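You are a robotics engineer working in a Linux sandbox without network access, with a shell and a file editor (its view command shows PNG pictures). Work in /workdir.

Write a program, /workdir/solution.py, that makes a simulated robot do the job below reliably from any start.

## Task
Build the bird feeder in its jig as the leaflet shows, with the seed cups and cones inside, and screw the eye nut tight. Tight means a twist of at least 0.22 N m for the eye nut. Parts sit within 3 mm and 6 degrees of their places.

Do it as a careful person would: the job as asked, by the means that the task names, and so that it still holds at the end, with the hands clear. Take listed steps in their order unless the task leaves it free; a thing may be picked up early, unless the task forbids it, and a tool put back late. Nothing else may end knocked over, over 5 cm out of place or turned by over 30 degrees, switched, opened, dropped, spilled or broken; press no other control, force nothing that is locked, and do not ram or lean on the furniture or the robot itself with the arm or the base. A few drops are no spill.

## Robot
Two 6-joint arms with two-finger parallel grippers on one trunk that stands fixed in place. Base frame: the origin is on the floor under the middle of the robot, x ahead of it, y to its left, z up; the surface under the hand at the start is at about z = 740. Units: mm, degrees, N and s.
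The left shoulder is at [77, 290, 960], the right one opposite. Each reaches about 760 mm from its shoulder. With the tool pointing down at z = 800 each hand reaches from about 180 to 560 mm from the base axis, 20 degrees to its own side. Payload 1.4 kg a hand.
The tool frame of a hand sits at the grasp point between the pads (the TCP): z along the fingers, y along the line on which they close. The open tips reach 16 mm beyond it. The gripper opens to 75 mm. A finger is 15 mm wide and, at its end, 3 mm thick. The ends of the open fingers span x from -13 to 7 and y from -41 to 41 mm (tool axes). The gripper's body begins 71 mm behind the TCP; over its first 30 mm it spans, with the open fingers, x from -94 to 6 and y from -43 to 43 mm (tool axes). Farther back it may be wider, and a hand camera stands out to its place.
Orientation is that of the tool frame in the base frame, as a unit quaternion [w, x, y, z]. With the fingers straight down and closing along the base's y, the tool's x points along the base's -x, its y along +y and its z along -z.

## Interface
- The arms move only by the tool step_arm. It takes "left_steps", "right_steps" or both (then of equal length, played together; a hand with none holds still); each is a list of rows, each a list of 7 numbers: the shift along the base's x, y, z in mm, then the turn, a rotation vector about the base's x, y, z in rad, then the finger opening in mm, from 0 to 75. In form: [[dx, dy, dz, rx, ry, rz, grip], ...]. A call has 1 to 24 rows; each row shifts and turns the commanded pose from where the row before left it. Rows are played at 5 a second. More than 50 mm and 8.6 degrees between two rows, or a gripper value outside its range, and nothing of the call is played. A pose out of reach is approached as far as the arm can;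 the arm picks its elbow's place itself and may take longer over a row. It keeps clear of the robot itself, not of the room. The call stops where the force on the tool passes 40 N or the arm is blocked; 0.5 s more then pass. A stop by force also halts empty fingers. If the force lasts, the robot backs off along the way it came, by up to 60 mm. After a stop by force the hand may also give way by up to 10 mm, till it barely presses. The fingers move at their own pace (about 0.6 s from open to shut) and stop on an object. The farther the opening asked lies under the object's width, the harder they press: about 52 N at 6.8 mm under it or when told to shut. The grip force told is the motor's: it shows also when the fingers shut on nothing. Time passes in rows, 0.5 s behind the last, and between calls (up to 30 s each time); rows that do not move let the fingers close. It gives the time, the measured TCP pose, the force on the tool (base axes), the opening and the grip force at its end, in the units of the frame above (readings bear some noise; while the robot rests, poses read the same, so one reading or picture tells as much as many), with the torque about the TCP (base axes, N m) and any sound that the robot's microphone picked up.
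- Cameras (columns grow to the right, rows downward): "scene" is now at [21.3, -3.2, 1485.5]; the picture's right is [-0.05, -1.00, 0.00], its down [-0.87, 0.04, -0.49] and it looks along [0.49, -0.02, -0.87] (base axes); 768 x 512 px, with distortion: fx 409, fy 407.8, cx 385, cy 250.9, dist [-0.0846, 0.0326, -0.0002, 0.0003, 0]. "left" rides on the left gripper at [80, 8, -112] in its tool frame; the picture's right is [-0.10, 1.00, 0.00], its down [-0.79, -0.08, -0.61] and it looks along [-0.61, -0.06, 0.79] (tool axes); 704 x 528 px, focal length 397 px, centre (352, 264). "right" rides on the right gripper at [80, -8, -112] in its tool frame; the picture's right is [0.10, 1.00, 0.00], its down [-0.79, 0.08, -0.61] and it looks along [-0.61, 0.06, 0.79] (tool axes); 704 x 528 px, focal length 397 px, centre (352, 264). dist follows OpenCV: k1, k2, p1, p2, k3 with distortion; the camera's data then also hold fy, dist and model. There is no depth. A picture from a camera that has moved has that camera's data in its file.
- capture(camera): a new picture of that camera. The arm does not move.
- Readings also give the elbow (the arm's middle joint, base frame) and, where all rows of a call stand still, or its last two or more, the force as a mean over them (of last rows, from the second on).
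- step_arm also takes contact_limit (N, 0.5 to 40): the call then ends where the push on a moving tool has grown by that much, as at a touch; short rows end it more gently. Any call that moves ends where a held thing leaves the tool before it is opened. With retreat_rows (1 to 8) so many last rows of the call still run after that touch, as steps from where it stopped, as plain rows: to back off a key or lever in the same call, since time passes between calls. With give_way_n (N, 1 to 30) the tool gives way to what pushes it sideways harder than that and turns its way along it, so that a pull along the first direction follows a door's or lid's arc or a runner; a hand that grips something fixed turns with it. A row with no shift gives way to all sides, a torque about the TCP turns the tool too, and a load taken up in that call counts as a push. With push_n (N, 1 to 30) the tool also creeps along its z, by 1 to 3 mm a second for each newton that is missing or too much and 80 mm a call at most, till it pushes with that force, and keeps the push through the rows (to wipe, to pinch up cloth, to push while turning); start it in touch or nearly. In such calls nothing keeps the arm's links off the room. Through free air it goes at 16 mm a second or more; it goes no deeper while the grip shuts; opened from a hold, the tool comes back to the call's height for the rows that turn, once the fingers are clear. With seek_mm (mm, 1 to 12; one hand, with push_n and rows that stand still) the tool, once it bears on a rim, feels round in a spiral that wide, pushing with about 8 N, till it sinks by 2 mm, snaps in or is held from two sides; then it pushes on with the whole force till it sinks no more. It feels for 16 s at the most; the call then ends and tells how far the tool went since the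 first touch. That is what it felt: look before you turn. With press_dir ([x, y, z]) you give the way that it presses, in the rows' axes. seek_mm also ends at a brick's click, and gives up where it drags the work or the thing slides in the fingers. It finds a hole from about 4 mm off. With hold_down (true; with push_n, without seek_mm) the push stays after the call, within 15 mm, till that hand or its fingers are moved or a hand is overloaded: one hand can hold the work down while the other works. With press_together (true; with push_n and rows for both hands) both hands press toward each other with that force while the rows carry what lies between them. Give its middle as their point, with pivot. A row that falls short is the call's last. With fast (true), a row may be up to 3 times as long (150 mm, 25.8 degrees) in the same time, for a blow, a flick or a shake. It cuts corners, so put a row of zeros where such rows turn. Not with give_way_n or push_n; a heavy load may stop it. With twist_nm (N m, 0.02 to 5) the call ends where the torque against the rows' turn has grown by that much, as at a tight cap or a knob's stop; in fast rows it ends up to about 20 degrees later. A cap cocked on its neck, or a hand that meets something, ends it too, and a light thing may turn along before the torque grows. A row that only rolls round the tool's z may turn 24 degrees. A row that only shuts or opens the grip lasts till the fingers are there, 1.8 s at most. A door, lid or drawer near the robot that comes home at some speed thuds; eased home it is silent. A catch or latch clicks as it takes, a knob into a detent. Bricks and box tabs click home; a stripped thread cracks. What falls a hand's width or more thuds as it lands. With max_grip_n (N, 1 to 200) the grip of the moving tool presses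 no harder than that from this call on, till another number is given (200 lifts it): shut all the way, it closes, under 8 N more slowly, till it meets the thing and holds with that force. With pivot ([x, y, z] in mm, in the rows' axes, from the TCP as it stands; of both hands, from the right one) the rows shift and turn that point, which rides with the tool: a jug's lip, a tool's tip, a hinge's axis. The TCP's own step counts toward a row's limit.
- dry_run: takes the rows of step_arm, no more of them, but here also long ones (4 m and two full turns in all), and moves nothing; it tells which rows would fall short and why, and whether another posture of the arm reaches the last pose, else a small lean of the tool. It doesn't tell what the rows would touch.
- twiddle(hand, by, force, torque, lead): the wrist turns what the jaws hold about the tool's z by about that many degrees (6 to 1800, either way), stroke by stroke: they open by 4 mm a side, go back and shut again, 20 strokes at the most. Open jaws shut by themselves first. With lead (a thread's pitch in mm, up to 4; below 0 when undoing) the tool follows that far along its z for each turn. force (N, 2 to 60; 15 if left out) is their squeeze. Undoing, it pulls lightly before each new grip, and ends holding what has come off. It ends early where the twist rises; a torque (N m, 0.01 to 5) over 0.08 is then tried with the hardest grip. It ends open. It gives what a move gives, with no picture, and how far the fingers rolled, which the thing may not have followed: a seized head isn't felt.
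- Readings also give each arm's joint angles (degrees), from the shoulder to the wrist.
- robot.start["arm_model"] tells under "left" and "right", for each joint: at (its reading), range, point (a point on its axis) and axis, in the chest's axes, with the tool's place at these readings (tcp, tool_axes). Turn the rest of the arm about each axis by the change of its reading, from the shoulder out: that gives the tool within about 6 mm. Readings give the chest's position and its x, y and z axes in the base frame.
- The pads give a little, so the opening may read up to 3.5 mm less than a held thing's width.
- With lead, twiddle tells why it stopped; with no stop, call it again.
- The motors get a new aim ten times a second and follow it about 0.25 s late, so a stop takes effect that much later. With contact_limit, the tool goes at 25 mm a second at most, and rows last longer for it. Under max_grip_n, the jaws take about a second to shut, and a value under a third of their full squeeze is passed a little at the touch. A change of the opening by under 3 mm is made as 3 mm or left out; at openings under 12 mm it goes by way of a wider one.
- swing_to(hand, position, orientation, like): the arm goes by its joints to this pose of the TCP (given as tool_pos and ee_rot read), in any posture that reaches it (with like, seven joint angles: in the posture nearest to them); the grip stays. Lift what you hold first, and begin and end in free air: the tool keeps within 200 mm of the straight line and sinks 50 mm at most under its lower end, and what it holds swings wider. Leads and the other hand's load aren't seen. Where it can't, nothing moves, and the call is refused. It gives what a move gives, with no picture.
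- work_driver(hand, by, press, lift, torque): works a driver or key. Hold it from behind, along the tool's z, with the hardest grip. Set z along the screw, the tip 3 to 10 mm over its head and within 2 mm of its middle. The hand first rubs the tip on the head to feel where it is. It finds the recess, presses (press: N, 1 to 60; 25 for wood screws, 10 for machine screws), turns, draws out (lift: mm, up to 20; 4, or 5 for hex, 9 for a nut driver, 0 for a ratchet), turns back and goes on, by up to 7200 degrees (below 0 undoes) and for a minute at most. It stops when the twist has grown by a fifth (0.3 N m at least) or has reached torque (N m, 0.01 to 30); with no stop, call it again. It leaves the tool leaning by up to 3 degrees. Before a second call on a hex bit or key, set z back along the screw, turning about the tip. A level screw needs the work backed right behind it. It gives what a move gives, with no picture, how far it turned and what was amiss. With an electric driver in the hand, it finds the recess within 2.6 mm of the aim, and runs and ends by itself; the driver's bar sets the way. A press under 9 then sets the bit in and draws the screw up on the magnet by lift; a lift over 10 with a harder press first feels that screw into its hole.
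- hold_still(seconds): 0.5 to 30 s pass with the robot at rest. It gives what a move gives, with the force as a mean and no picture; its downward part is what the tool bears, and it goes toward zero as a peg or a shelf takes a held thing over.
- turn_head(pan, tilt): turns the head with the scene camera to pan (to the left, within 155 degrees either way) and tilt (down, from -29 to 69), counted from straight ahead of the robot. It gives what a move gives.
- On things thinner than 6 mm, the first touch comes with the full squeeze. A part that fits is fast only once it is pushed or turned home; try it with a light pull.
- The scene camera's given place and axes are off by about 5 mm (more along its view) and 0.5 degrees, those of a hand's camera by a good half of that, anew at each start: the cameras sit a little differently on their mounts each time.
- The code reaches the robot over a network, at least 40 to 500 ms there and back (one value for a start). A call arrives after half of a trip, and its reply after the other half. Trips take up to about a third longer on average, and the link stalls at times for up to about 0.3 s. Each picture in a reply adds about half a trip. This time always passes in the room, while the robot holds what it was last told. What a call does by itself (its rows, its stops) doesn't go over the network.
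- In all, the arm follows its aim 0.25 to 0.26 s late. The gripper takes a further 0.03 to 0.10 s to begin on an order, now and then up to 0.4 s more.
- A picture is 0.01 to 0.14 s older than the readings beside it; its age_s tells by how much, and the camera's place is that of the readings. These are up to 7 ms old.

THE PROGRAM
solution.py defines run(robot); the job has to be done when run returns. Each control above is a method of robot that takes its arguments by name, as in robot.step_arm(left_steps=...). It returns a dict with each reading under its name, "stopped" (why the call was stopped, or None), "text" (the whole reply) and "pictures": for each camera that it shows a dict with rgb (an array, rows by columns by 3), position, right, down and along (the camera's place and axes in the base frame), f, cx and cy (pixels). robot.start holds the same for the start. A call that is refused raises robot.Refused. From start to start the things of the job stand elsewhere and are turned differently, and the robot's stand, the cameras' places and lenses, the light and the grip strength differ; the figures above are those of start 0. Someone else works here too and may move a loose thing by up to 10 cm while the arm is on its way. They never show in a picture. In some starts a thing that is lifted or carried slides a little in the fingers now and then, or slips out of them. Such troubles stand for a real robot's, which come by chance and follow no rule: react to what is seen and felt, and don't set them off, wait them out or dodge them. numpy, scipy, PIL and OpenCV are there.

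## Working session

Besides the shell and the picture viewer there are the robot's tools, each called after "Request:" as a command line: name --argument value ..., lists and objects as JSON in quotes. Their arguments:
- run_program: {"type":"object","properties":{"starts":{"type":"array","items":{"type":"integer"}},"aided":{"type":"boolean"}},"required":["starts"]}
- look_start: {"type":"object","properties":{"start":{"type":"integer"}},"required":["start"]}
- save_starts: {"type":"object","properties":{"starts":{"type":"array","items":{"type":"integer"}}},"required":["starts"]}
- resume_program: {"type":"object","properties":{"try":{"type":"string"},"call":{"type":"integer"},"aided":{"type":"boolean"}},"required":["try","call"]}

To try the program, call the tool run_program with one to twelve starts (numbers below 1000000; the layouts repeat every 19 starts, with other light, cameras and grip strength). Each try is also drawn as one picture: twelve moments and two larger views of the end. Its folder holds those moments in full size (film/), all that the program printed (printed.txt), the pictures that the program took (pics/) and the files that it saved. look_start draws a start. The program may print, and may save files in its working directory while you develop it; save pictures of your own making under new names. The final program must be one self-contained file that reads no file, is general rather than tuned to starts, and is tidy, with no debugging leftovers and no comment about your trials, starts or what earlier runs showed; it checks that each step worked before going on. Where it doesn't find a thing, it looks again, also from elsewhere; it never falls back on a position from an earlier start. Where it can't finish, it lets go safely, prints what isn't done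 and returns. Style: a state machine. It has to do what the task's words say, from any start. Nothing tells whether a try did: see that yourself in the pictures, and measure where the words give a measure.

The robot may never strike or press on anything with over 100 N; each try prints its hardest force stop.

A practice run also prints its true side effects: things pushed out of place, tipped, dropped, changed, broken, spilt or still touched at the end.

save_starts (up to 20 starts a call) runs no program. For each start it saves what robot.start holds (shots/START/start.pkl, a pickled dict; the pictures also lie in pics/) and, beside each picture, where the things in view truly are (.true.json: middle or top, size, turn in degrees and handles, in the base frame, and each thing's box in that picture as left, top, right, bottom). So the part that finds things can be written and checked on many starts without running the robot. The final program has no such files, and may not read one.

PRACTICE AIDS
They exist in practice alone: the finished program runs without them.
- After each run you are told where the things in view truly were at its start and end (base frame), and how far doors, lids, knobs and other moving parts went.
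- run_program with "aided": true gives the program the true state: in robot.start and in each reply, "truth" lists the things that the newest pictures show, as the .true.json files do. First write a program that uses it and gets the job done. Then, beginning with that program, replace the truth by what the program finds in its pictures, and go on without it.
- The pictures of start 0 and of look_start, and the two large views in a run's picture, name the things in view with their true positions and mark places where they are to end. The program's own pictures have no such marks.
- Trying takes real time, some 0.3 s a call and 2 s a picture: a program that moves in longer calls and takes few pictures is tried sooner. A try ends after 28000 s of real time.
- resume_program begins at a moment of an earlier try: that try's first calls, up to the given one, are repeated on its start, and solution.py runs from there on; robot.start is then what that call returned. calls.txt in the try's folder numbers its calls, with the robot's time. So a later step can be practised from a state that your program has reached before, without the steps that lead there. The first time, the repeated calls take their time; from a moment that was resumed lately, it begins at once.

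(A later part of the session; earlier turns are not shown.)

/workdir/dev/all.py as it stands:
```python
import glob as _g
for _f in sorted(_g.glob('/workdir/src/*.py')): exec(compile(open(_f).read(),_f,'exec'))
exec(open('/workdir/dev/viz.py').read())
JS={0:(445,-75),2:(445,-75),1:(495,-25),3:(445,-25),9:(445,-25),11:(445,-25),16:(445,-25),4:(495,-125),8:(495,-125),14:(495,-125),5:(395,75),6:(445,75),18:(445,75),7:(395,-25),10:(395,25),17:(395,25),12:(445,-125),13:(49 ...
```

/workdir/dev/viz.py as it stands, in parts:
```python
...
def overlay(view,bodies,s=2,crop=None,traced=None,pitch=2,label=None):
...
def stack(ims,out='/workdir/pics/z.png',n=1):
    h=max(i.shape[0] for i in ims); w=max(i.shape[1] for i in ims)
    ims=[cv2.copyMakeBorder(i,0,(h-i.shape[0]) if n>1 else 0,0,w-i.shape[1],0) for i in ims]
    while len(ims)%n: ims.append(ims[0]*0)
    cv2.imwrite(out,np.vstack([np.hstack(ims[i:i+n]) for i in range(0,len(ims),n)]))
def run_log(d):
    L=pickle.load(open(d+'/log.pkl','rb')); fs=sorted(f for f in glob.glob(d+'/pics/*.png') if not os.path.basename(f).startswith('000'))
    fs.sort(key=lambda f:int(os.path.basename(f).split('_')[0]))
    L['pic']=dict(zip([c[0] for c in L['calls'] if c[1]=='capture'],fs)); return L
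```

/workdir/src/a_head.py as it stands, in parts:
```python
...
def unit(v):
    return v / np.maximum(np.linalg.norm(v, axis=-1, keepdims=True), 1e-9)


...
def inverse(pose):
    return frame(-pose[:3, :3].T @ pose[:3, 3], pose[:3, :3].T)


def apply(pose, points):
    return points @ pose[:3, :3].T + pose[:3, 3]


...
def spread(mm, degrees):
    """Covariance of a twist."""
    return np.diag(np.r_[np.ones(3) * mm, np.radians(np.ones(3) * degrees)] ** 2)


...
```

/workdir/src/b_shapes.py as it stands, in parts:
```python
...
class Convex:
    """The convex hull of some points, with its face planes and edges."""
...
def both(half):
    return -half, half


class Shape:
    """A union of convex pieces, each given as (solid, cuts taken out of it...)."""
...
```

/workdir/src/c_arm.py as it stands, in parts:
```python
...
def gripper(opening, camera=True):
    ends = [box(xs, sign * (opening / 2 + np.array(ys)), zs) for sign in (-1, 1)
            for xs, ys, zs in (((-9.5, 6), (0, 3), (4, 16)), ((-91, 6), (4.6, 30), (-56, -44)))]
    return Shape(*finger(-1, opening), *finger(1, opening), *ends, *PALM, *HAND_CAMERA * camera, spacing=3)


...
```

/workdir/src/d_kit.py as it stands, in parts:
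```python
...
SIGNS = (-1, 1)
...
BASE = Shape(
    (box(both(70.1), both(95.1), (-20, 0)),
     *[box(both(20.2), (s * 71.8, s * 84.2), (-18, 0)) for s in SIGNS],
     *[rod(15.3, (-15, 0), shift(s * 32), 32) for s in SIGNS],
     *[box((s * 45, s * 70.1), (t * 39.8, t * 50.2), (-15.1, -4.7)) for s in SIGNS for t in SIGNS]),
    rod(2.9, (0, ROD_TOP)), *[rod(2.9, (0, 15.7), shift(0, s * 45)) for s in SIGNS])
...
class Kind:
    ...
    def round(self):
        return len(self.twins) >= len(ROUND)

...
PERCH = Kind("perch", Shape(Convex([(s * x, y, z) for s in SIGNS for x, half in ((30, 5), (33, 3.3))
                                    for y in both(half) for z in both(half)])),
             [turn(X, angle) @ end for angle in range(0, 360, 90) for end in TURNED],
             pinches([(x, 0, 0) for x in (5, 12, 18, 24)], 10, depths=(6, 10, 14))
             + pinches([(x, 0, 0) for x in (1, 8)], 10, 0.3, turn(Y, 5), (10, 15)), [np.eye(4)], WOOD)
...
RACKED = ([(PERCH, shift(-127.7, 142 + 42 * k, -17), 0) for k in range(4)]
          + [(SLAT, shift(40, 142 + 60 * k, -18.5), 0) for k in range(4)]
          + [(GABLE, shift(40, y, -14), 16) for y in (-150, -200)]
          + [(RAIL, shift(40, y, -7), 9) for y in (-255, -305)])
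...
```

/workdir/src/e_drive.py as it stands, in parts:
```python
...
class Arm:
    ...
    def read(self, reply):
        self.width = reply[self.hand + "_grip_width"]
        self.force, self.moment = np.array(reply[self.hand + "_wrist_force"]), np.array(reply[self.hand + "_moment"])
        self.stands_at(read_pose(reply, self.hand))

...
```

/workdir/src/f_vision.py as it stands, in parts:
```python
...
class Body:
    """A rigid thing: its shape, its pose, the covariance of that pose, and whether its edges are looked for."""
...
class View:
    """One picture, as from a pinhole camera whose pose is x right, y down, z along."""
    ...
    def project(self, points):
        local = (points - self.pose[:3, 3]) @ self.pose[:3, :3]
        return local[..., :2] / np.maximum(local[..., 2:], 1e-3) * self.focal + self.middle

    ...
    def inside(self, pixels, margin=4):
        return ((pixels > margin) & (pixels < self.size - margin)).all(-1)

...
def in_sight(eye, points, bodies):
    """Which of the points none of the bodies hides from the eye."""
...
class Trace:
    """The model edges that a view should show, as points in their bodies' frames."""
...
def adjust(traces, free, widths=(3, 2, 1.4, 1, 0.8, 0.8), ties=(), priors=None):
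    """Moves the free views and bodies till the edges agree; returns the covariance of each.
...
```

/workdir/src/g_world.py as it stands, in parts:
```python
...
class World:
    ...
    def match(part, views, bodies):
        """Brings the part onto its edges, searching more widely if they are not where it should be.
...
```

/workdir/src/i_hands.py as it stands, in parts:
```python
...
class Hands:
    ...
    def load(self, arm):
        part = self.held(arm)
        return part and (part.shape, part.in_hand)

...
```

View /workdir/pics/z.png

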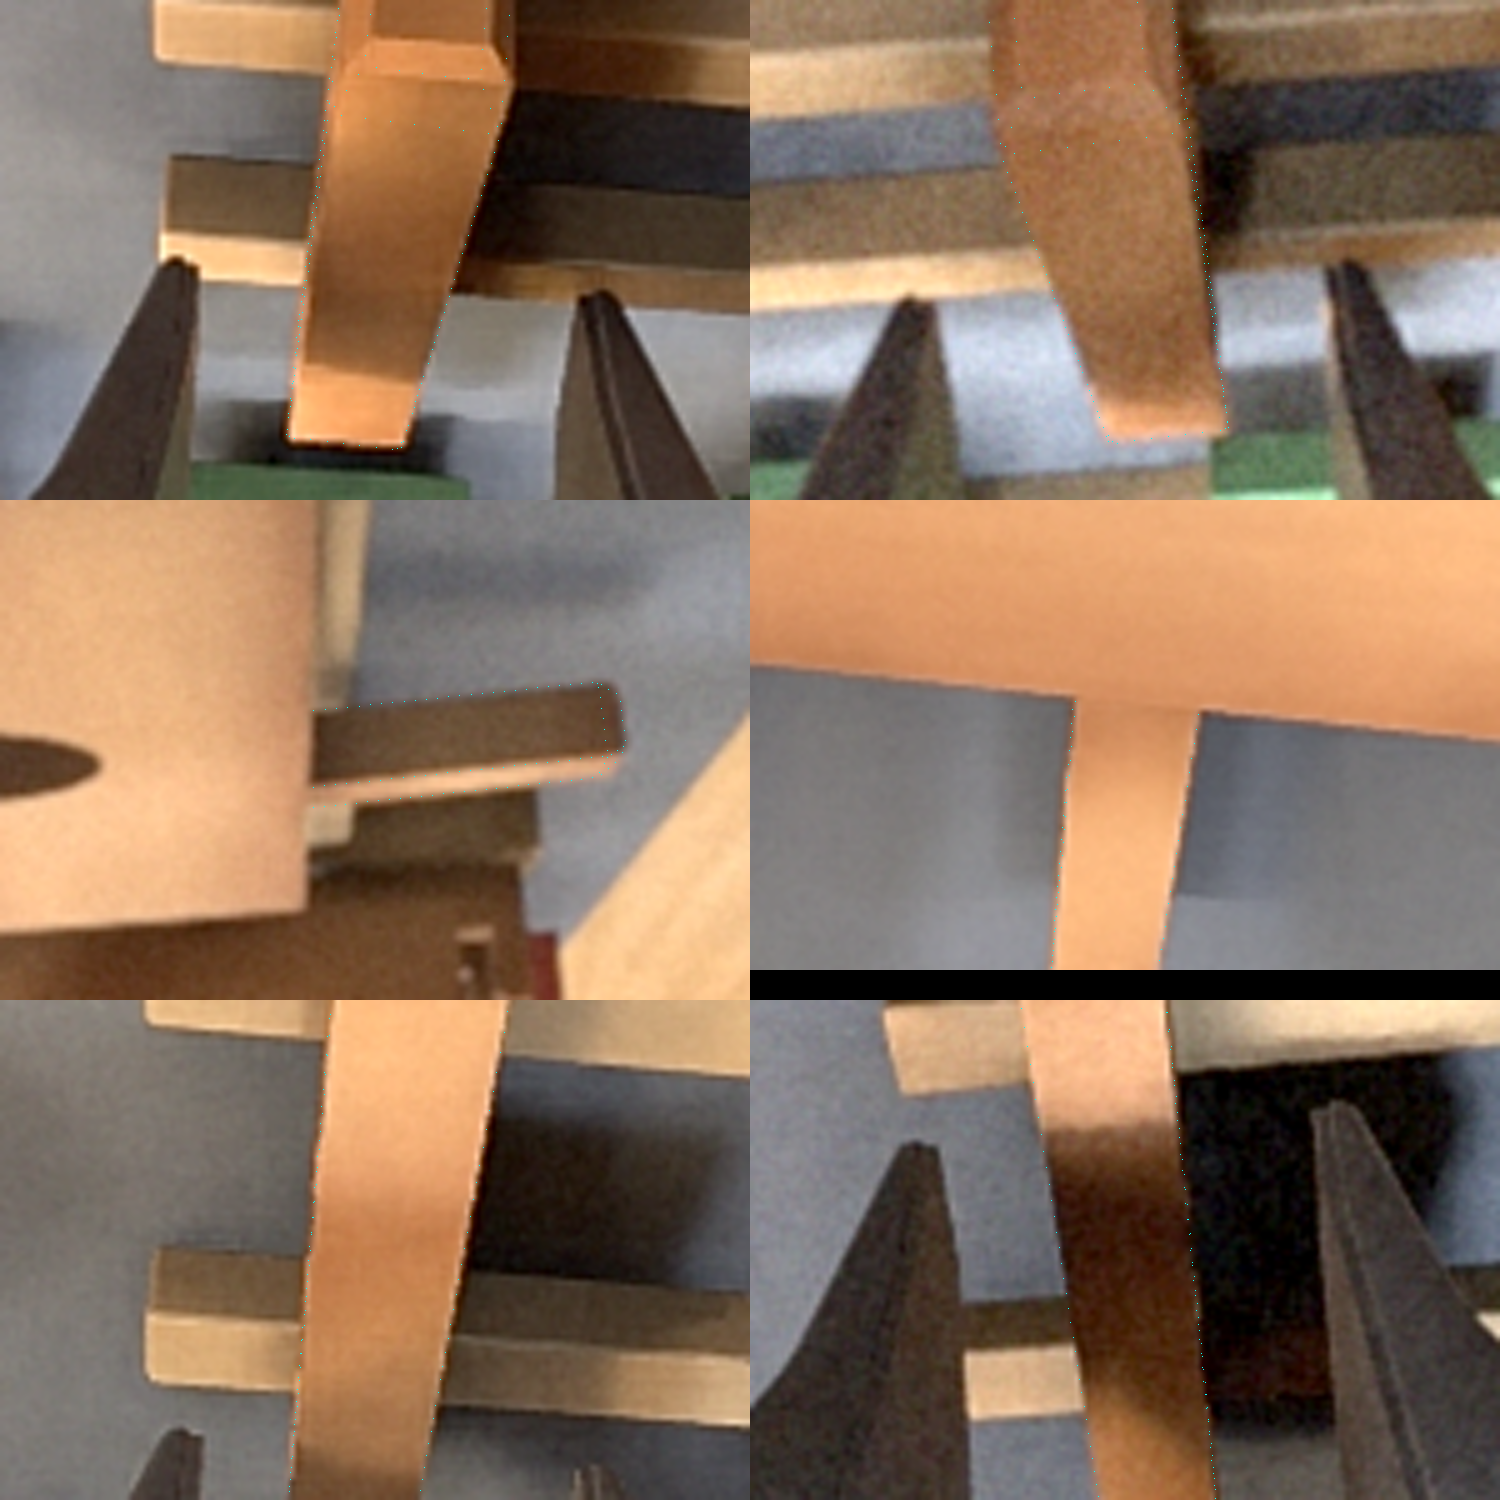

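```bash
cd /workdir; cat > dev/t41.py <<'EOF'
exec(open('/workdir/dev/all.py').read())
C=[]
for d in ('77','81','79','88','94'):
    L=run_log('runs/022_start'+d)
    for k in L['looks']:
        for name,p,f in k['parts']:
            if name!='perch' or min(np.linalg.norm(p[:3,3]-(k['kit']@q)[:3,3]) for kd,q,_ in RACKED)>.01: continue
            for m,cam,pose in k['views']:
                for s in (-1,1):
                    e=apply(p,np.array([s*31.,0,0])); l=apply(inverse(pose),e); r=unit(e-pose[:3,3])
                    if l[2]>0 and (abs(l[:2])<l[2]*np.array([.8,.58])).all(): C.append((np.linalg.norm(l)*(1+2*abs(r@p[:3,0])),s,d,L['pic'][m],pose,e,p,m))
ims=[]
for s in (-1,1):
    seen=set()
    for c in sorted([c for c in C if c[1]==s],key=lambda c:c[0]):
        if (c[2],c[7]) in seen: continue
        seen.add((c[2],c[7])); v=View(load(c[3])); v.pose=c[4]; x=v.project(c[5]).astype(int)
        ims.append(overlay(v,[Body(PERCH.shape,c[6])],7,(x[0]-25,x[1]-22,x[0]+25,x[1]+22),None,1,'%d %s #%d'%(s,c[2],c[7])))
        if len(seen)==8: break
stack(ims,n=4)
EOF
python3 dev/t41.py
```

```text
(no output)
```

View /workdir/pics/z.png

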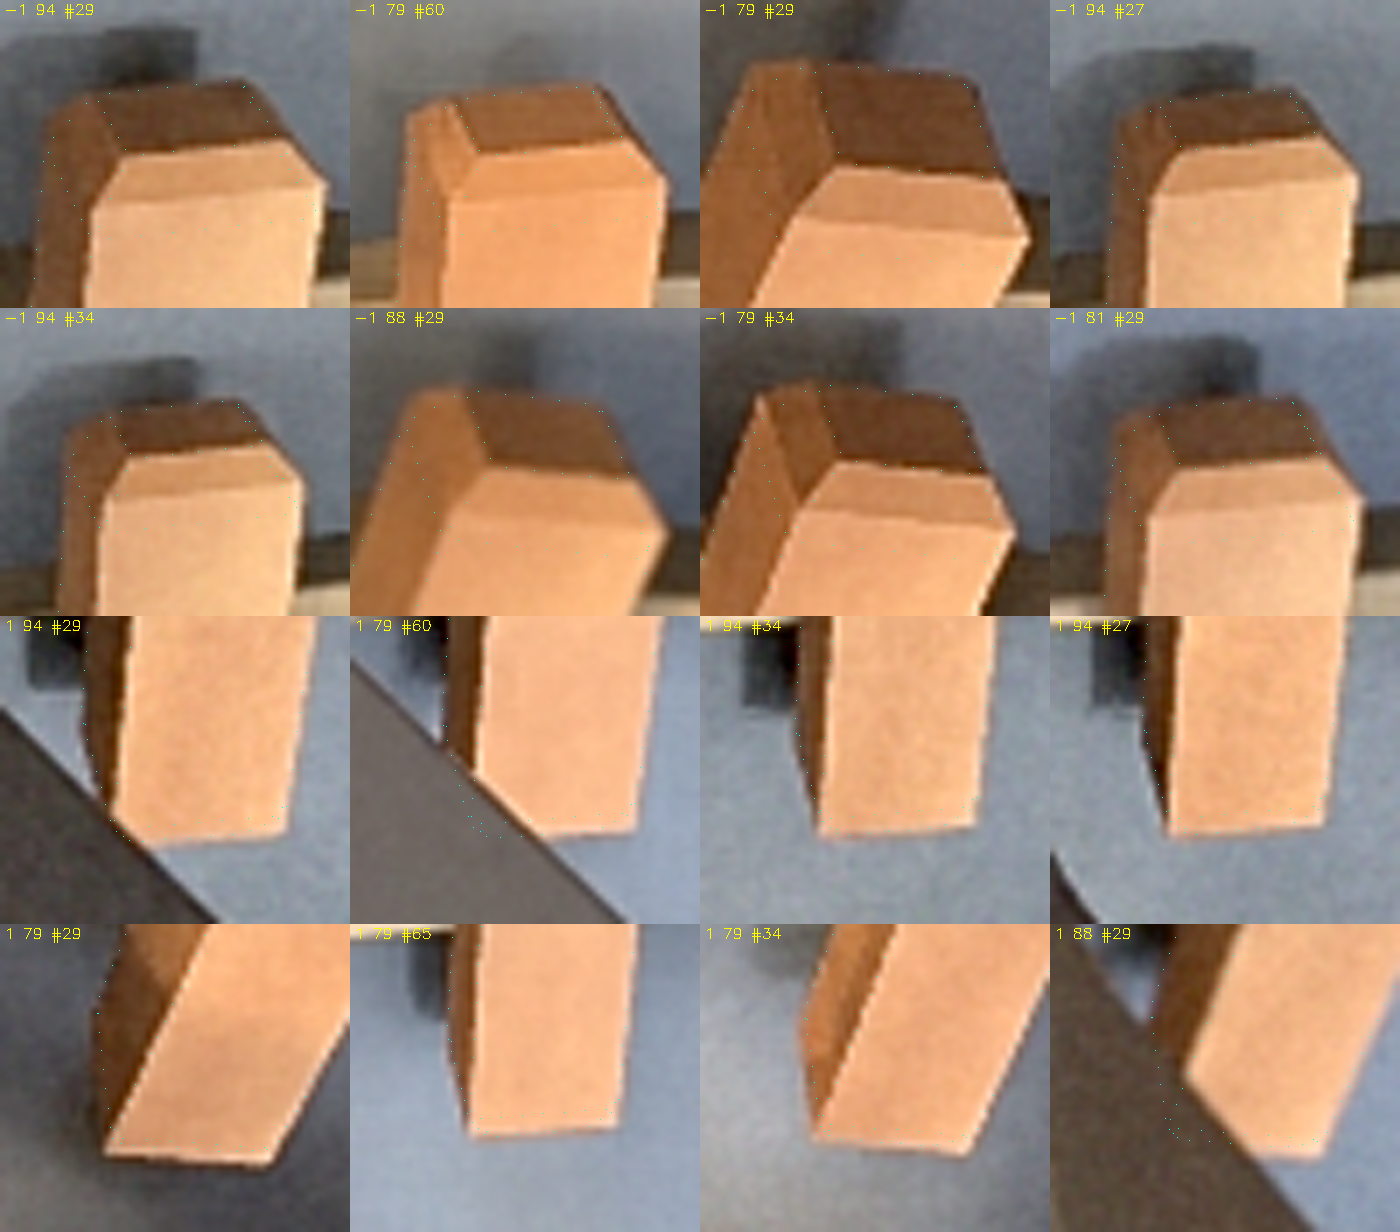

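```bash
cd /workdir; cat > dev/t41.py <<'EOF'
exec(open('/workdir/dev/all.py').read())
C=[]
for d in ('77','81','79','88','94'):
    L=run_log('runs/022_start'+d)
    for k in L['looks']:
        for name,p,f in k['parts']:
            if name!='perch': continue
            loc=(inverse(k['kit'])@p)[:3,3]
            for m,cam,pose in k['views']:
                for s in (-1,1):
                    e=apply(p,np.array([s*31.,0,0])); l=apply(inverse(pose),e); r=unit(e-pose[:3,3]); out=s*p[:3,0]
                    cls=0 if loc[1]>100 and out[0]>0 else 1 if abs(loc[1])<50 and loc[0]>0 and out[0]>0 else 2 if abs(loc[1])<50 and loc[0]<0 and out[0]<0 else -1
                    if l[2]>0 and (abs(l[:2])<l[2]*np.array([.8,.58])).all() and r@out<.3 and cls>=0:
                        hid=[Body(gripper(round(x[2]),False),x[1]) for x in k['arms'].values()]+[Body(BASE,k['kit'])]
                        if in_sight(pose[:3,3],e[None]+out*3,hid)[0]: C.append((np.linalg.norm(l),cls,d,L['pic'][m],pose,e,p,m,r@out))
ims=[]
for s in (0,1,2):
    seen=set()
    for c in sorted([c for c in C if c[1]==s],key=lambda c:c[0]):
        if (c[2],c[7]//12) in seen: continue
        seen.add((c[2],c[7]//12)); v=View(load(c[3])); v.pose=c[4]; x=v.project(c[5]).astype(int)
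        ims.append(overlay(v,[Body(PERCH.shape,c[6])],7,(x[0]-25,x[1]-22,x[0]+25,x[1]+22),None,1,'%d %s #%d %.1f'%(s,c[2],c[7],c[8])))
        if len(seen)==4: break
stack(ims,n=4)
EOF
python3 dev/t41.py
```

```text
(no output)
```

View /workdir/pics/z.png

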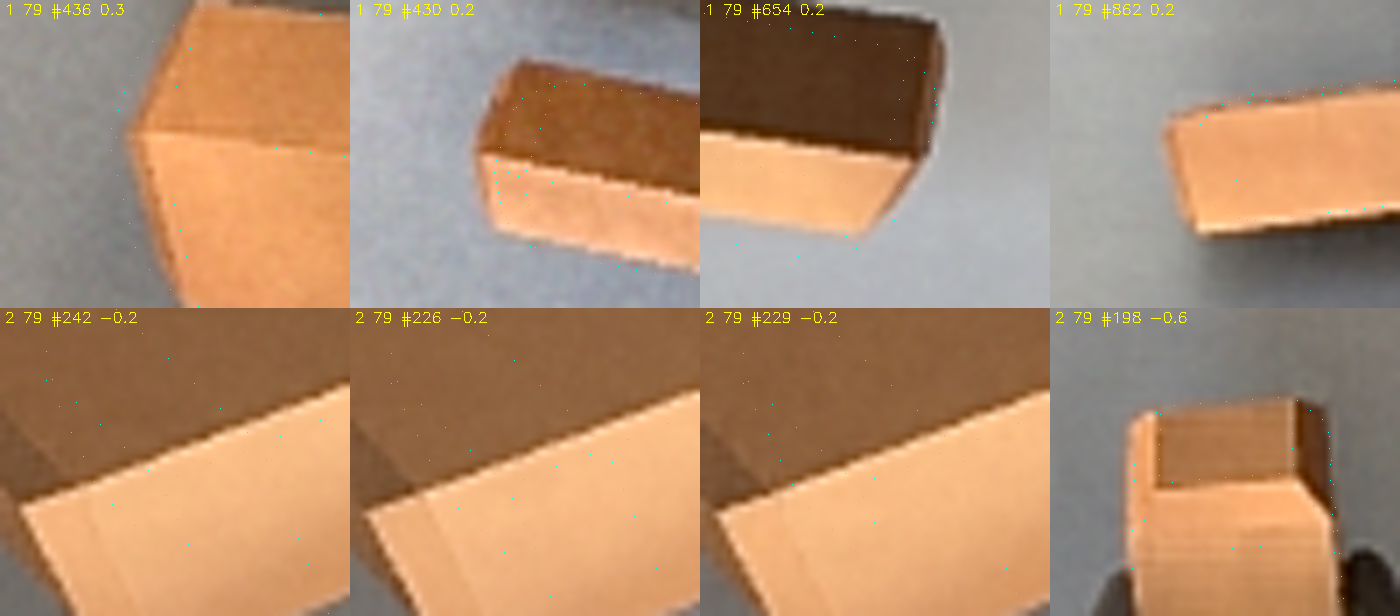

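```bash
cd /workdir; cat > dev/t42.py <<'EOF'
exec(open('/workdir/dev/all.py').read())
V=[]
for d,ns in (('94',(29,27,34)),('79',(60,29,34,198,242,436,430,654)),('88',(29,)),('81',(29,)),('77',(29,))):
    L=run_log('runs/022_start'+d)
    for k in L['looks']:
        for m,cam,pose in k['views']:
            if m in ns:
                v=View(load(L['pic'][m])); v.pose=pose
                ps=[p for name,p,f in k['parts'] if name=='perch' and v.inside(v.project(p[:3,3]))]; p=min(ps,key=lambda p:np.linalg.norm(p[:3,3]-pose[:3,3]))
                V.append((v,p,[Body(BASE,k['kit'],traced=False)]+[Body(gripper(round(x[2]),False),x[1],traced=False) for x in k['arms'].values()]))
for Lh in (32.5,33,33.5):
  for a,b in ((1.2,1.2),(1.5,1.5),(1.8,1.8),(2,2),(2,1.5),(2.5,1.5),(3,1.7)):
    S=Shape(Convex([(s*x,y,z) for s in SIGNS for x,h in ((Lh-a,5),(Lh,5-b)) for y in both(h) for z in both(h)]),spacing=.5); out=[]
    for v,p,rest in V:
        body=Body(S,p,spread(1,1))
        for i in range(2): tr=Trace(v,[body]+rest,[body],1); adjust([tr],[body],(2,1.4,1,.8),priors={body:p})
        m=abs(tr.place[:,0])>Lh-a-.1; out.append(tr.match(.6)[1][m].mean())
    print(Lh,a,b,'%.3f'%np.mean(out))
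EOF
OMP_NUM_THREADS=1 python3 dev/t42.py
```

```text
32.5 1.2 1.2 0.529
32.5 1.5 1.5 0.561
32.5 1.8 1.8 0.498
32.5 2 2 0.465
32.5 2 1.5 0.506
32.5 2.5 1.5 0.454
32.5 3 1.7 0.396
33 1.2 1.2 0.555
33 1.5 1.5 0.622
33 1.8 1.8 0.559
33 2 2 0.501
33 2 1.5 0.548
33 2.5 1.5 0.490
33 3 1.7 0.427
33.5 1.2 1.2 0.491
33.5 1.5 1.5 0.557
33.5 1.8 1.8 0.554
33.5 2 2 0.497
33.5 2 1.5 0.554
33.5 2.5 1.5 0.495
33.5 3 1.7 0.437
```

```bash
cd /workdir; cat dev/p5.py; cat dev/fake.py; grep -n "class Part" -A22 src/g_find.py; grep -n "class Floor" -A75 src/g_find.py
```

```text
# run the logic offline from seat k on, for m seats: python3 dev/p5.py "[(n,k,m)]"
import sys; _args=sys.argv[1]; sys.argv=sys.argv[:1]
exec(open('/workdir/dev/p4.py').read())
for n,k,m in eval(_args):
    t=time.time(); b=upto(n,k); print('=====',n,JS[n%19],k,flush=True); b.MOST_TROUBLES=1
    old=b.open_seats; b.open_seats=lambda:[s for s in old() if SEATS.index(s)<k+m]
    b.run(b.choose); print('open',len(b.open_seats()),'calls',b.robot.n,'sim %.0f'%b.robot.t,'cpu %.0f'%(time.time()-t),flush=True)
class Fake:
    class Refused(Exception): pass
    def __init__(s,n):
        s.start=pickle.load(open('/workdir/shots/%d/start.pkl'%n,'rb')); s.T={h:read_pose(s.start,h) for h in HANDS}; s.w={h:75. for h in HANDS}; s.t=0; s.n=0; s.min_width={h:0 for h in HANDS}
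    def reply(s):
        r={'stopped':None,'text':'','time_s':s.t}
        for h in HANDS:
            r[h+'_tool_pos']=s.T[h][:3,3].copy(); r[h+'_ee_rot']=np.roll(Rotation.from_matrix(s.T[h][:3,:3]).as_quat(),1); r[h+'_grip_width']=s.w[h]; r[h+'_wrist_force']=[0,0,0]; r[h+'_moment']=[0,0,0]
        return r
    def step_arm(s,left_steps=(),right_steps=(),**k):
        s.n+=1
        for h,rows in zip(HANDS,(left_steps,right_steps)):
            assert len(rows)<=24
            for r in rows:
                r=np.array(r); assert np.linalg.norm(r[:3])<=50 and np.degrees(np.linalg.norm(r[3:6]))<=8.6,r
                s.T[h]=nudged(s.T[h],r[:6]); s.w[h]=max(r[6],s.min_width[h]); s.t+=.2
                if slack(joints_for(h,s.T[h]))<-1: print('   FAKE: out of reach',joints_for(h,s.T[h]))
        s.t+=.6
        return s.reply()
    def turn_head(s,**k): return s.reply()
def fake_world(n):
    r=Fake(n); d=Drive(r); w=World(r,d); w.set_kit(shift(*JS[n%19],778)); return r,d,w,Hands(d,w)
6:class Part(Body):
7-    """A part of the kit.
8-
9-    It is free after the travel against the way; it has a seat once it is in, and a holder while it is carried.
10-    """
11-    kind: Kind = None
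12-    travel: float = 0.0
13-    way: tuple = (0, 0, -1)
14-    seat: Seat = None
15-    holder: Arm = None
16-    in_hand: np.ndarray = None
17-    play: np.ndarray = None
18-    width: float = 0.0
19-
20-
21-def likeness(features, tones):
22-    return np.max([np.exp(-0.5 * (((features - np.float32(mean)) / np.float32(size)) ** 2).sum(-1)) for mean, size in tones], axis=0)
23-
24-
25-def tone_features(view):
26-    logs = np.log(cv2.GaussianBlur(view.rgb, (0, 0), 0.8) + 8)
27-    light = logs.mean(2)
28-    busy = cv2.GaussianBlur(abs(light - cv2.GaussianBlur(light, (0, 0), 2)), (0, 0), 2)
117:class Floor:
118-    """The heights of the table and of what is known to lie on it."""
119-
120-    def __init__(self, kit, bodies):
121-        self.corner = kit[:2, 3] - (320, 800)
122-        cells = self.corner + 4 * np.stack(np.meshgrid(range(200), range(400), indexing="ij"), -1)
123-        on_mat = MAT.distance(apply(inverse(kit), np.c_[cells.reshape(-1, 2), np.full(80000, kit[2, 3] + MAT_TOP - 1)])) < 0
124-        self.heights = np.where(on_mat, MAT_TOP, TABLE_TOP).reshape(200, 400) + kit[2, 3]
125-        for body in bodies:
126-            points = apply(body.pose, body.shape.skin)
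127-            np.maximum.at(self.heights, self.cells(points), points[:, 2])
128-
129-    def cells(self, points):
130-        return tuple(((points[..., k] - self.corner[k]) / 4).round().astype(int).clip(0, size - 1) for k, size in enumerate((200, 400)))
131-
132-    def settle(self, kind, rest, places, headings):
133-        """The poses in which a part comes to rest on what lies under it."""
134-        poses = np.tile(np.eye(4), (len(places), 1, 1))
135-        poses[:, :3, :3] = Rotation.from_rotvec(np.outer(headings, Z)).as_matrix()
136-        poses[:, :2, 3] = places[:, :2]
137-        lying = rest @ shift(*-kind.shape.centre)
138-        skin = apply(lying, kind.shape.skin)
139-        under = skin[skin[:, 2] < skin[:, 2].min() + 3]
140-        under = under[np.linspace(0, len(under) - 1, 40).astype(int)]
141-        heights = self.heights[self.cells(under @ poses[:, :3, :3].transpose(0, 2, 1) + poses[:, None, :3, 3])] - under[:, 2]
142-        slopes = np.linspace(-0.2, 0.2, 17) if kind.long else np.zeros(1)
143-        lifts = (heights[:, None] - slopes[:, None] * under[:, 0]).max(2) + 4 * abs(slopes)
144-        poses[:, 2, 3] = lifts.min(1) - 4 * abs(slopes[lifts.argmin(1)])
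145-        poses[:, :3, :3] = poses[:, :3, :3] @ Rotation.from_rotvec(np.outer(-slopes[lifts.argmin(1)], Y)).as_matrix()
146-        return poses @ lying
147-
148-    def free_places(self, kind, rests, kit):
149-        """Poses in which a part can be laid on the mat well away from all else, each with a cost."""
150-        level = self.heights - kit[2, 3] - MAT_TOP
151-        to_things, to_edge = (4 * cv2.distanceTransform(np.uint8(free), cv2.DIST_L2, 5) for free in (level < 1, level > -1))
152-        grid = apply(kit, np.array(list(itertools.product(range(-175, 140, 15), range(-390, 400, 15), [0]))))
153-        found = []
154-        for rank, rest in enumerate(rests):
155-            lying = rest @ shift(*-kind.shape.centre)
156-            skin = apply(lying, kind.shape.skin)
157-            rim = skin[ConvexHull(skin[:, :2]).vertices]
158-            rim = np.vstack([rim[::len(rim) // 12 + 1] * share for share in (1, 0.75, 0.5, 0.25)])
159-            for heading in (0,) if kind.round and not rank else range(0, 360, 30):
160-                cells = self.cells(grid[:, None] + apply(turn(Z, heading), rim))
161-                spare = np.minimum(to_things[cells].min(1), 8 * to_edge[cells].min(1))
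162-                costs = np.where(spare > 18, 8 * np.exp(-spare / 30) + 3 * (rank > 0), np.inf)
163-                while costs.min() < np.inf:
164-                    x, y, _ = grid[costs.argmin()]
165-                    found.append((costs.min(), shift(x, y, kit[2, 3] + MAT_TOP - skin[:, 2].min()) @ turn(Z, heading) @ lying))
166-                    costs[np.linalg.norm(grid[:, :2] - (x, y), axis=1) < (40 if kind.round and not rank else 150)] = np.inf
167-        return found
168-
169-
170-def resting_doubt(kind, pose):
171-    """The covariance of a part's pose when it was found lying there."""
172-    long = kind.long
173-    axis = np.outer(pose[:3, 0], pose[:3, 0]) * long
174-    cov = np.diag(np.r_[3, 3, 1.5 + 2 * long, np.radians([2, 2, 10 - 7 * long])] ** 2)
175-    cov[3:, 3:] += axis * np.radians(9) ** 2
176-    return cov
177-
178-
179-def guesses(scans, floor, kind, rest, places):
180-    """The likeliest poses for a part that lies in this way with its middle near one of the places, each with its score."""
181-    middles = np.c_[places[:, :2], floor.heights[floor.cells(places)] + np.ptp(apply(rest, kind.shape.skin)[:, 2]) / 2]
182-    appeal = np.zeros(len(places))
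183-    for scan in scans:
184-        values, seen, _ = scan.read(scan.layers(kind, 3), apply(inverse(scan.view.pose), middles).T[None])
185-        appeal += (seen * values[..., 2])[0]
186-    spots = middles[np.argsort(-appeal - 0.25 * RNG.gumbel(size=len(appeal)))[:500]]
187-    spots = np.repeat(spots, 8 if kind.long else 4, 0)
188-    headings = RNG.uniform(0, 2 * np.pi, len(spots))
189-    for blur in (5, 4, 3, 2, 1.5, 1.5):
190-        poses = floor.settle(kind, rest, spots, headings)
191-        scores = sum(scan.score(kind, poses, blur) for scan in scans)
192-        order, best = np.argsort(-scores), []
```

```bash
cd /workdir; cat dev/p4.py; grep -v "^      look" runs/022_start79/printed.txt | grep -v hover | sed -n '/beam is in/,$p' | cut -c1-210 | head -70; grep -v "^      look" runs/022_start88/printed.txt | grep -v hover | tail -32 | cut -c1-200
```

```text
# why do holds fail: python3 dev/p4.py "[(n,k,'tgt'|'src')]"
__name__='x'; exec(open('/workdir/dev/p2.py').read())
import collections
def upto(n,k):
    b=setup(n); w=b.world
    for seat in SEATS[:k]:
        p=next(p for p in w.loose() if p.kind is seat.kind); p.seat=seat; p.pose=w.kit@seat.pose
    b.seat=SEATS[k]; return b
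def why(self, arm, grasp, width, choice):
    part, room = self.poses[choice], self.room
    pose, travel = part @ grasp, self.travel - self.stops[choice] + 4
    if room.clearance(arm, pose, width + 2 * self.gaps[-1]) < self.need: return 'at'
    least = min(room.clearance(arm, moved(pose, -self.way * step), width) for step in np.linspace(0, travel, int(travel / 12) + 2))
    if least < self.need: return 'travel'
    back, home = -pose[:3, 2], unit((arm_base(arm.hand) - pose[:3, 3]) * (1, 1, 0))
    corner = moved(pose, -self.way * travel)
    loaded = room.way_out(arm, corner, (Z - self.way, Z, Z + home, Z + back, back, *(Z + 2 * s * X for s in SIGNS)), width, (self.kind.shape, inverse(grasp)), self.need - 0.3)
    if loaded is None: return 'loaded'
    return 'ok' if self.try_hold(arm,grasp,width,choice) else 'empty'
if len(sys.argv)>1:
  for n,k,which,strays in eval(sys.argv[1]):
    b=upto(n,k); seat=SEATS[k]; part=[p for p in b.world.loose() if p.kind is seat.kind][-1]; print('==',n,seat.kind.name,seat.pose[:3,3],which); room=b.world.room(None,[part]+([] if strays else b.world.strays()))
    S=b.target(room,part.kind.grasps) if which=='tgt' else b.source(part,room)
    for arm in b.drive.arms:
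        B=S.bound(arm); C=collections.defaultdict(list)
        for i,c in zip(*np.nonzero(np.isfinite(B))):
            C[why(S,arm,S.grasps[0][i],S.grasps[1][i],c)].append((B[i,c],i,c))
        print(arm.hand,{k:len(v) for k,v in C.items()})
        for k,v in C.items():
            c,i,j=min(v); T=S.poses[j]@S.grasps[0][i]; print('    ',k,'%.1f'%c,'g',S.grasps[0][i][:3,3],'z',T[:3,2],'x',T[:3,0],'q',arm.joints(T).round())
A ridge beam is in.
   == take roof slat [ 40 142 -18] for 13 call 583 cost 13.8 left g [31.3  0.   4.5] z [ 0.8  0.  -0.6] [-0.2 -0.8 -0.6] stop 0.0 sl 16  4s
Trouble: the roof slat is not seen where it should be.
   survey [('board', 5.4, 73, 453, -33, 3), ('pacer', 2.9, -145, -434, -32, 0), ('e nut', 2.3, -158, -390, -15, 104)] missing [] 0s
   == take roof slat [ 40 142 -18] for 13 call 599 cost 13.8 left g [31.3  0.  -4.5] z [ 0.8  0.  -0.6] [-0.2 -0.8 -0.6] stop 0.0 sl 16  3s
Trouble: the roof slat is not seen where it should be.
   survey [('board', 5.4, 73, 453, -33, 3), ('pacer', 2.9, -145, -434, -32, 0), ('e nut', 2.3, -158, -390, -15, 104)] missing [] 0s
   == take roof slat [ 40 142 -18] for 13 call 615 cost 15.1 left g [31.3  0.  -4.5] z [ 0.8  0.  -0.6] [-0.2 -0.8 -0.6] stop 0.0 sl 17  3s
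Trouble: the roof slat is not seen where it should be.
   survey [('board', 5.4, 73, 453, -33, 3), ('pacer', 2.9, -145, -434, -32, 0), ('e nut', 2.3, -158, -390, -15, 104)] missing [] 0s
   == take roof slat [ 40 202 -18] for 13 call 631 cost 7.2 left g [-10.7  -0.   -9.5] z [ 0.8  0.  -0.6] [-0.2 -0.8 -0.6] stop 0.0 sl 19  4s
   shut [-5.4  1.   1.2 -0.  -0.5 -0.2] 31.0 32 [0.  1.1 0.7]
   -- fit roof slat [ 42 201  12] for 13 call 641 cost 3.4 left g [-14.4  -0.    5.9] z [ 0.8  0.  -0.7] [-0.2 -0.8 -0.6] stop 0.0 sl 19  0s
   down  [ 1.7 -0.3 -4.1  0.9 -0.3 -3.3] tilt [0.3 0.1 0.3] F [ 3.1 -0.8  4. ]
   seen  [-0.6  0.5 -2.3 -0.2  0.5 -1.9] tilt [ 0.2  0.8 -0.1] F [ 3.1 -0.8  4. ]
   push 0 [ 1.3 -1.5 -3.   0.6 -1.5 -0.6] tilt [0.9 0.1 0.2] F [-3.   1.   1.1]
   push 3 [ 2.2 -1.4 -2.5  1.4 -1.4 -0.5] tilt [0.7 0.3 0.3] F [ 3.8 -1.9  6.5]
   push 7 [ 2.4 -0.7 -0.1  3.1 -0.7  0.9] tilt [ 0.4  0.8 -0.2] F [ 2.8 -0.2  5.3]
   END   [-0.3  0.1 -2.  -0.5  0.1 -1.9] tilt [ 0.  -5.9  0.1] F [-3.   1.4 -0.7]
A roof slat is in.
Trouble: no way was found to take a roof slat.
   survey [('board', 5.4, 73, 453, -33, 3), ('pacer', 2.9, -145, -434, -32, 0), ('e nut', 2.3, -158, -390, -15, 104)] missing [] 0s
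Trouble: no way was found to take a roof slat.
   survey [('board', 5.4, 73, 453, -33, 3), ('pacer', 2.9, -145, -434, -32, 0), ('e nut', 2.3, -158, -390, -15, 104)] missing [] 0s
Trouble: no way was found to take a roof slat.
   survey [('board', 5.4, 73, 453, -33, 3), ('pacer', 2.9, -145, -434, -32, 0), ('e nut', 2.3, -158, -390, -15, 104)] missing [] 0s
   == take roof slat [ 40 262 -18] for 14 call 704 cost 13.5 left g [ 26.8   0.  -12.6] z [ 0.5  0.  -0.9] [-0.2 -0.5 -0.9] stop 6.2 sl 9  0s
   shut [-5.9 -2.1 -1.9  0.1 -0.7  0.1] 31.0 32 [-1.5 -0.4 -0.5]
   -- hand_over roof slat [ 42 263  11] for 14 call 714 cost 16.5 left g [-31.7   0.1   8.1] z [ 0.5 -0.  -0.9] [ 0.7 -0.7 -0.2] stop 0.0 sl 14 HANDOVER 4s
   shut [-2.2 -2.4 -1.3  0.2 -0.2  0.1] 30.7 32 [-0.6 -0.5 -0.3]
   -- fit roof slat [-49  65 253] for 14 call 732 cost 14.3 right g [45.8  0.  -8.1] z [ 0.4  0.9 -0.1] [-0.1  0.6 -0.8] stop 6.2 sl 18  0s
   down  [ -0.6   2.8  -8.4   0.4   2.7 -10.1] tilt [-0.6 -0.5 -0.4] F [-4.9 -2.2 -0.8]
   down  [ -0.1   3.   -8.1   1.    3.  -10. ] tilt [-0.7 -0.2 -0.4] F [1.  0.1 2.9]
   down  [ 0.5  2.8 -6.8  1.2  2.8 -8.9] tilt [-0.8 -0.3 -0.3] F [ 3.  -0.1  3.9]
   down  [ 0.4  2.2 -7.2  1.5  2.2 -9.1] tilt [-0.7 -0.3 -0.4] F [3.  1.7 3.6]
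   down  [ -3.3   2.9  -9.7  -3.3   2.9 -11. ] tilt [-0.5 -0.6 -0. ] F [3.4 0.7 7.8]
   down  [ -0.2   1.1  -7.8  -0.1   1.1 -10.7] tilt [-1.  -0.4 -0. ] F [3.  0.4 6.1]
   down  [-0.   1.8 -6.4  1.4  1.8 -8.4] tilt [-0.7 -0.3 -0.5] F [-4.2 -2.9  1.6]
   down  [ -0.6   2.1  -8.   -1.3   2.1 -10.5] tilt [-0.9 -0.4  0.3] F [2.  1.3 6.7]
   down  [ 3.   0.7 -8.2  0.3  0.6 -8.5] tilt [-0.1 -0.5  1. ] F [0.8 0.2 4.9]
   down  [-0.1  1.2 -8.1  1.2  1.2 -8.8] tilt [-0.3 -0.2 -0.5] F [-4.  -1.3  0.2]
   down  [ 1.6  2.1 -6.3  3.2  2.1 -7.8] tilt [-0.6 -0.5 -0.6] F [4.2 1.1 4.4]
   down  [ 0.5  1.3 -6.6  1.   1.3 -8.9] tilt [-0.8 -0.1 -0.2] F [2.9 0.  5.3]
   down  [-0.2  1.  -6.7  1.   1.  -8.6] tilt [-0.7 -0.4 -0.4] F [-3.6 -2.2  0.1]
   down  [ -3.    1.2  -8.5  -1.    1.1 -10.7] tilt [-0.8 -0.8 -0.7] F [-3.4 -0.7  5.1]
Trouble: the roof slat did not go in.
   -- hand_over roof slat [ 31 -21 164] for 14 call 822 cost 15.1 right g [46.7 -0.  -8.1] z [-0.1  0.6 -0.8] [ 0.2  0.7 -0.6] stop 0.0 sl 31 HANDOVER 4s
   shut [-2.6  3.2  0.3 -0.1 -0.4  0.3] 31.0 32 [0.5 0.5 0.4]
   -- fit roof slat [-108 -139  192] for 14 call 841 cost 11.8 left g [-56.1   0.1  14.6] z [ 0.4 -0.9 -0.2] [-0.3 -0.4 -0.9] stop 6.2 sl 2  0s
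   down  [ 1.  -0.7 -6.6  0.5 -0.7 -5.9] tilt [ 0.3 -0.1  0.2] F [-1.6  0.1 -0.2]
   seen  [-0.4 -1.2 -7.2 -0.5 -1.2 -6.5] tilt [ 0.3 -0.7  0. ] F [-1.6  0.1 -0.2]
   down  [ 0.9  0.2 -5.6  0.9  0.2 -5.1] tilt [ 0.2 -0.   0. ] F [-1.  -0.4  1.2]
   seen  [-0.  -0.8 -5.8 -0.1 -0.8 -5.6] tilt [ 0.1 -1.1  0. ] F [-1.  -0.4  1.2]
   END   [-0.  -0.6 -0.8 -0.  -0.6 -0.6] tilt [ 0.1 -1.3 -0. ] F [-3.1  0.3 -0.9]
A roof slat is in.
Trouble: no way was found to take a roof slat.
   survey [('board', 5.4, 73, 453, -33, 3), ('pacer', 2.9, -145, -434, -32, 0), ('e nut', 2.3, -158, -390, -15, 104)] missing [] 0s
Trouble: no way was found to take a roof slat.
   survey [('board', 5.4, 73, 453, -33, 3), ('pacer', 2.9, -145, -434, -32, 0), ('e nut', 2.3, -158, -390, -15, 104)] missing [] 0s
Trouble: no way was found to take a roof slat.
   survey [('board', 5.4, 73, 453, -33, 3), ('pacer', 2.9, -145, -434, -32, 0), ('e nut', 2.3, -158, -390, -15, 104)] missing [] 0s
   == take roof slat [ 40 322 -18] for 15 call 908 cost 6.5 left g [ 37.9   0.  -13. ] z [-0.  0. -1.] [ 0.4  0.  -0.9] stop 0.0 sl 37  10s
   shut [-0.9  0.2 -1.   0.  -0.3 -0.2] 31.0 32 [-0.3 -0.2 -0.2]
   -- fit roof slat [ 41 322  11] for 15 call 918 cost 3.8 left g [-38.8   0.1  11.4] z [ 0.  0. -1.] [ 0.4  0.  -0.9] stop 6.2 sl 36  0s
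   down  [-0.7 -0.6 -4.5 -0.1 -0.6 -4.6] tilt [-0.  -0.1 -0.2] F [-1.   1.1 -0.9]
   seen  [-1.2  0.2 -3.5 -0.3  0.2 -3.6] tilt [-0.  -1.1 -0.3] F [-1.   1.1 -0.9]
   END   [-0.3  0.3 -2.6 -0.1  0.3 -2.7] tilt [-0.1 -8.1 -0.1] F [ 1.6 -2.9 -0.6]
Trouble: the roof slat is not quite in its seat.
   survey [(' slat', 0.0, -22, 0, 105, 30), ('board', 5.4, 73, 453, -33, 3), ('pacer', 2.9, -145, -434, -32, 0), ('e nut', 2.3, -158, -390, -15, 104)] missing [] 0s
   == take roof slat [-22   0 105] for 15 call 950 cost 5.5 right g [20.4  0.  14.3] z [ 0.5  0.  -0.9] [ 0.4  0.  -0.9] stop 0.0 sl 33  2s
   push 0 [ 0.4 -0.4 -5.5] tilt [-0.1  0.3 -0.1] F [ 0.5 -0.4  1.2]
   push 0 [ 0.1 -0.5 -0.4] tilt [-0.   0.3  0. ] F [ 1.1  0.2 -0.4]
   END   [-0.7  0.5 -1.1] tilt [-0.4 -2.5 -0.1] F [-0.3 -0.5 -1. ]
A perch is in.
   == take perch [-128  268  -17] for 3 call 114 cost 3.8 right g [26.1 -0.  13.8] z [ 0.2  0.  -1. ] [ 0.2  0.  -1. ] stop 0 sl 54  1s
Trouble: no way was found for the arm.
   survey [('board', 5.4, -39, 458, -33, 4), ('d cup', 5.2, 82, 473, -38, 3), (' beam', 3.9, 40, -358, -8, 1), ('e nut', 3.4, -12, -434, -23, 96), ('pacer', 3.2, -93, -401, -24, 1), ('cone', 2.7, -206
   == take perch [-128  268  -17] for 3 call 126 cost 4.0 right g [26.1 -0.  13.8] z [ 0.2  0.  -1. ] [ 0.2  0.  -1. ] stop 0 sl 54  0s
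Trouble: no way was found for the arm.
   survey [('board', 5.4, -39, 458, -33, 4), ('d cup', 5.2, 82, 473, -38, 3), (' beam', 3.9, 40, -358, -8, 1), ('e nut', 3.4, -12, -434, -23, 96), ('pacer', 3.2, -93, -401, -24, 1), ('cone', 2.7, -206
   == take perch [-128  268  -17] for 3 call 138 cost 4.2 right g [ 26.1   0.  -13.8] z [ 0.2  0.  -1. ] [ 0.2  0.  -1. ] stop 0 sl 54  0s
Trouble: no way was found for the arm.
   survey [('board', 5.4, -39, 458, -33, 4), ('d cup', 5.2, 82, 473, -38, 3), (' beam', 3.9, 40, -358, -8, 1), ('e nut', 3.4, -12, -434, -23, 96), ('pacer', 3.2, -93, -401, -24, 1), ('cone', 2.7, -206
   == take perch [-128  268  -17] for 3 call 150 cost 4.6 right g [ 26.1   0.  -13.8] z [ 0.2  0.  -1. ] [ 0.2  0.  -1. ] stop 0 sl 54  0s
Trouble: no way was found for the arm.
   survey [('board', 5.4, -39, 458, -33, 4), ('d cup', 5.2, 82, 473, -38, 3), (' beam', 3.9, 40, -358, -8, 1), ('e nut', 3.4, -12, -434, -23, 96), ('pacer', 3.2, -93, -401, -24, 1), ('cone', 2.7, -206
   == take perch [-128  268  -17] for 3 call 162 cost 5.2 right g [20.1 -0.  13.8] z [ 0.2  0.  -1. ] [ 0.2  0.  -1. ] stop 0 sl 54  0s
Trouble: no way was found for the arm.
   survey [('board', 5.4, -39, 458, -33, 4), ('d cup', 5.2, 82, 473, -38, 3), (' beam', 3.9, 40, -358, -8, 1), ('e nut', 3.4, -12, -434, -23, 96), ('pacer', 3.2, -93, -401, -24, 1), ('cone', 2.7, -206
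   == take perch [-128  268  -17] for 3 call 174 cost 4.5 right g [26.1 -0.  13.8] z [ 0.2  0.  -1. ] [ 0.2  0.  -1. ] stop 0 sl 54  0s
Trouble: no way was found for the arm.
   survey [('board', 5.4, -39, 458, -33, 4), ('d cup', 5.2, 82, 473, -38, 3), (' beam', 3.9, 40, -358, -8, 1), ('e nut', 3.4, -12, -434, -23, 96), ('pacer', 3.2, -93, -401, -24, 1), ('cone', 2.7, -206
   == take perch [-128  268  -17] for 3 call 186 cost 7.0 right g [ 23.7   0.  -14. ] z [ 0. -0. -1.] [ 0. -0. -1.] stop 0 sl 43  1s
Trouble: no way was found for the arm.
   survey [('board', 5.4, -39, 458, -33, 4), ('d cup', 5.2, 82, 473, -38, 3), (' beam', 3.9, 40, -358, -8, 1), ('e nut', 3.4, -12, -434, -23, 96), ('pacer', 3.2, -93, -401, -24, 1), ('cone', 2.7, -206
   == take perch [-128  268  -17] for 3 call 198 cost 3.9 right g [26.1 -0.  13.8] z [ 0.2  0.  -1. ] [ 0.2  0.  -1. ] stop 0 sl 54  0s
Trouble: no way was found for the arm.
   survey [('board', 5.4, -39, 458, -33, 4), ('d cup', 5.2, 82, 473, -38, 3), (' beam', 3.9, 40, -358, -8, 1), ('e nut', 3.4, -12, -434, -23, 96), ('pacer', 3.2, -93, -401, -24, 1), ('cone', 2.7, -206
   == take perch [-128  268  -17] for 3 call 210 cost 7.4 right g [ 14.1   0.  -13.8] z [ 0.2  0.  -1. ] [ 0.2  0.  -1. ] stop 0 sl 53  1s
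Trouble: no way was found for the arm.
Not done: put in a perch; put in a seed cup; put in a seed cup; put in a cone; put in a cone; put in a gable; put in a gable; put in a side rail; put in a side rail; put in a ridge beam; put in a roof
wall 337 {'step_arm': 222, 'capture': 74} cpu 37 MB 500
```

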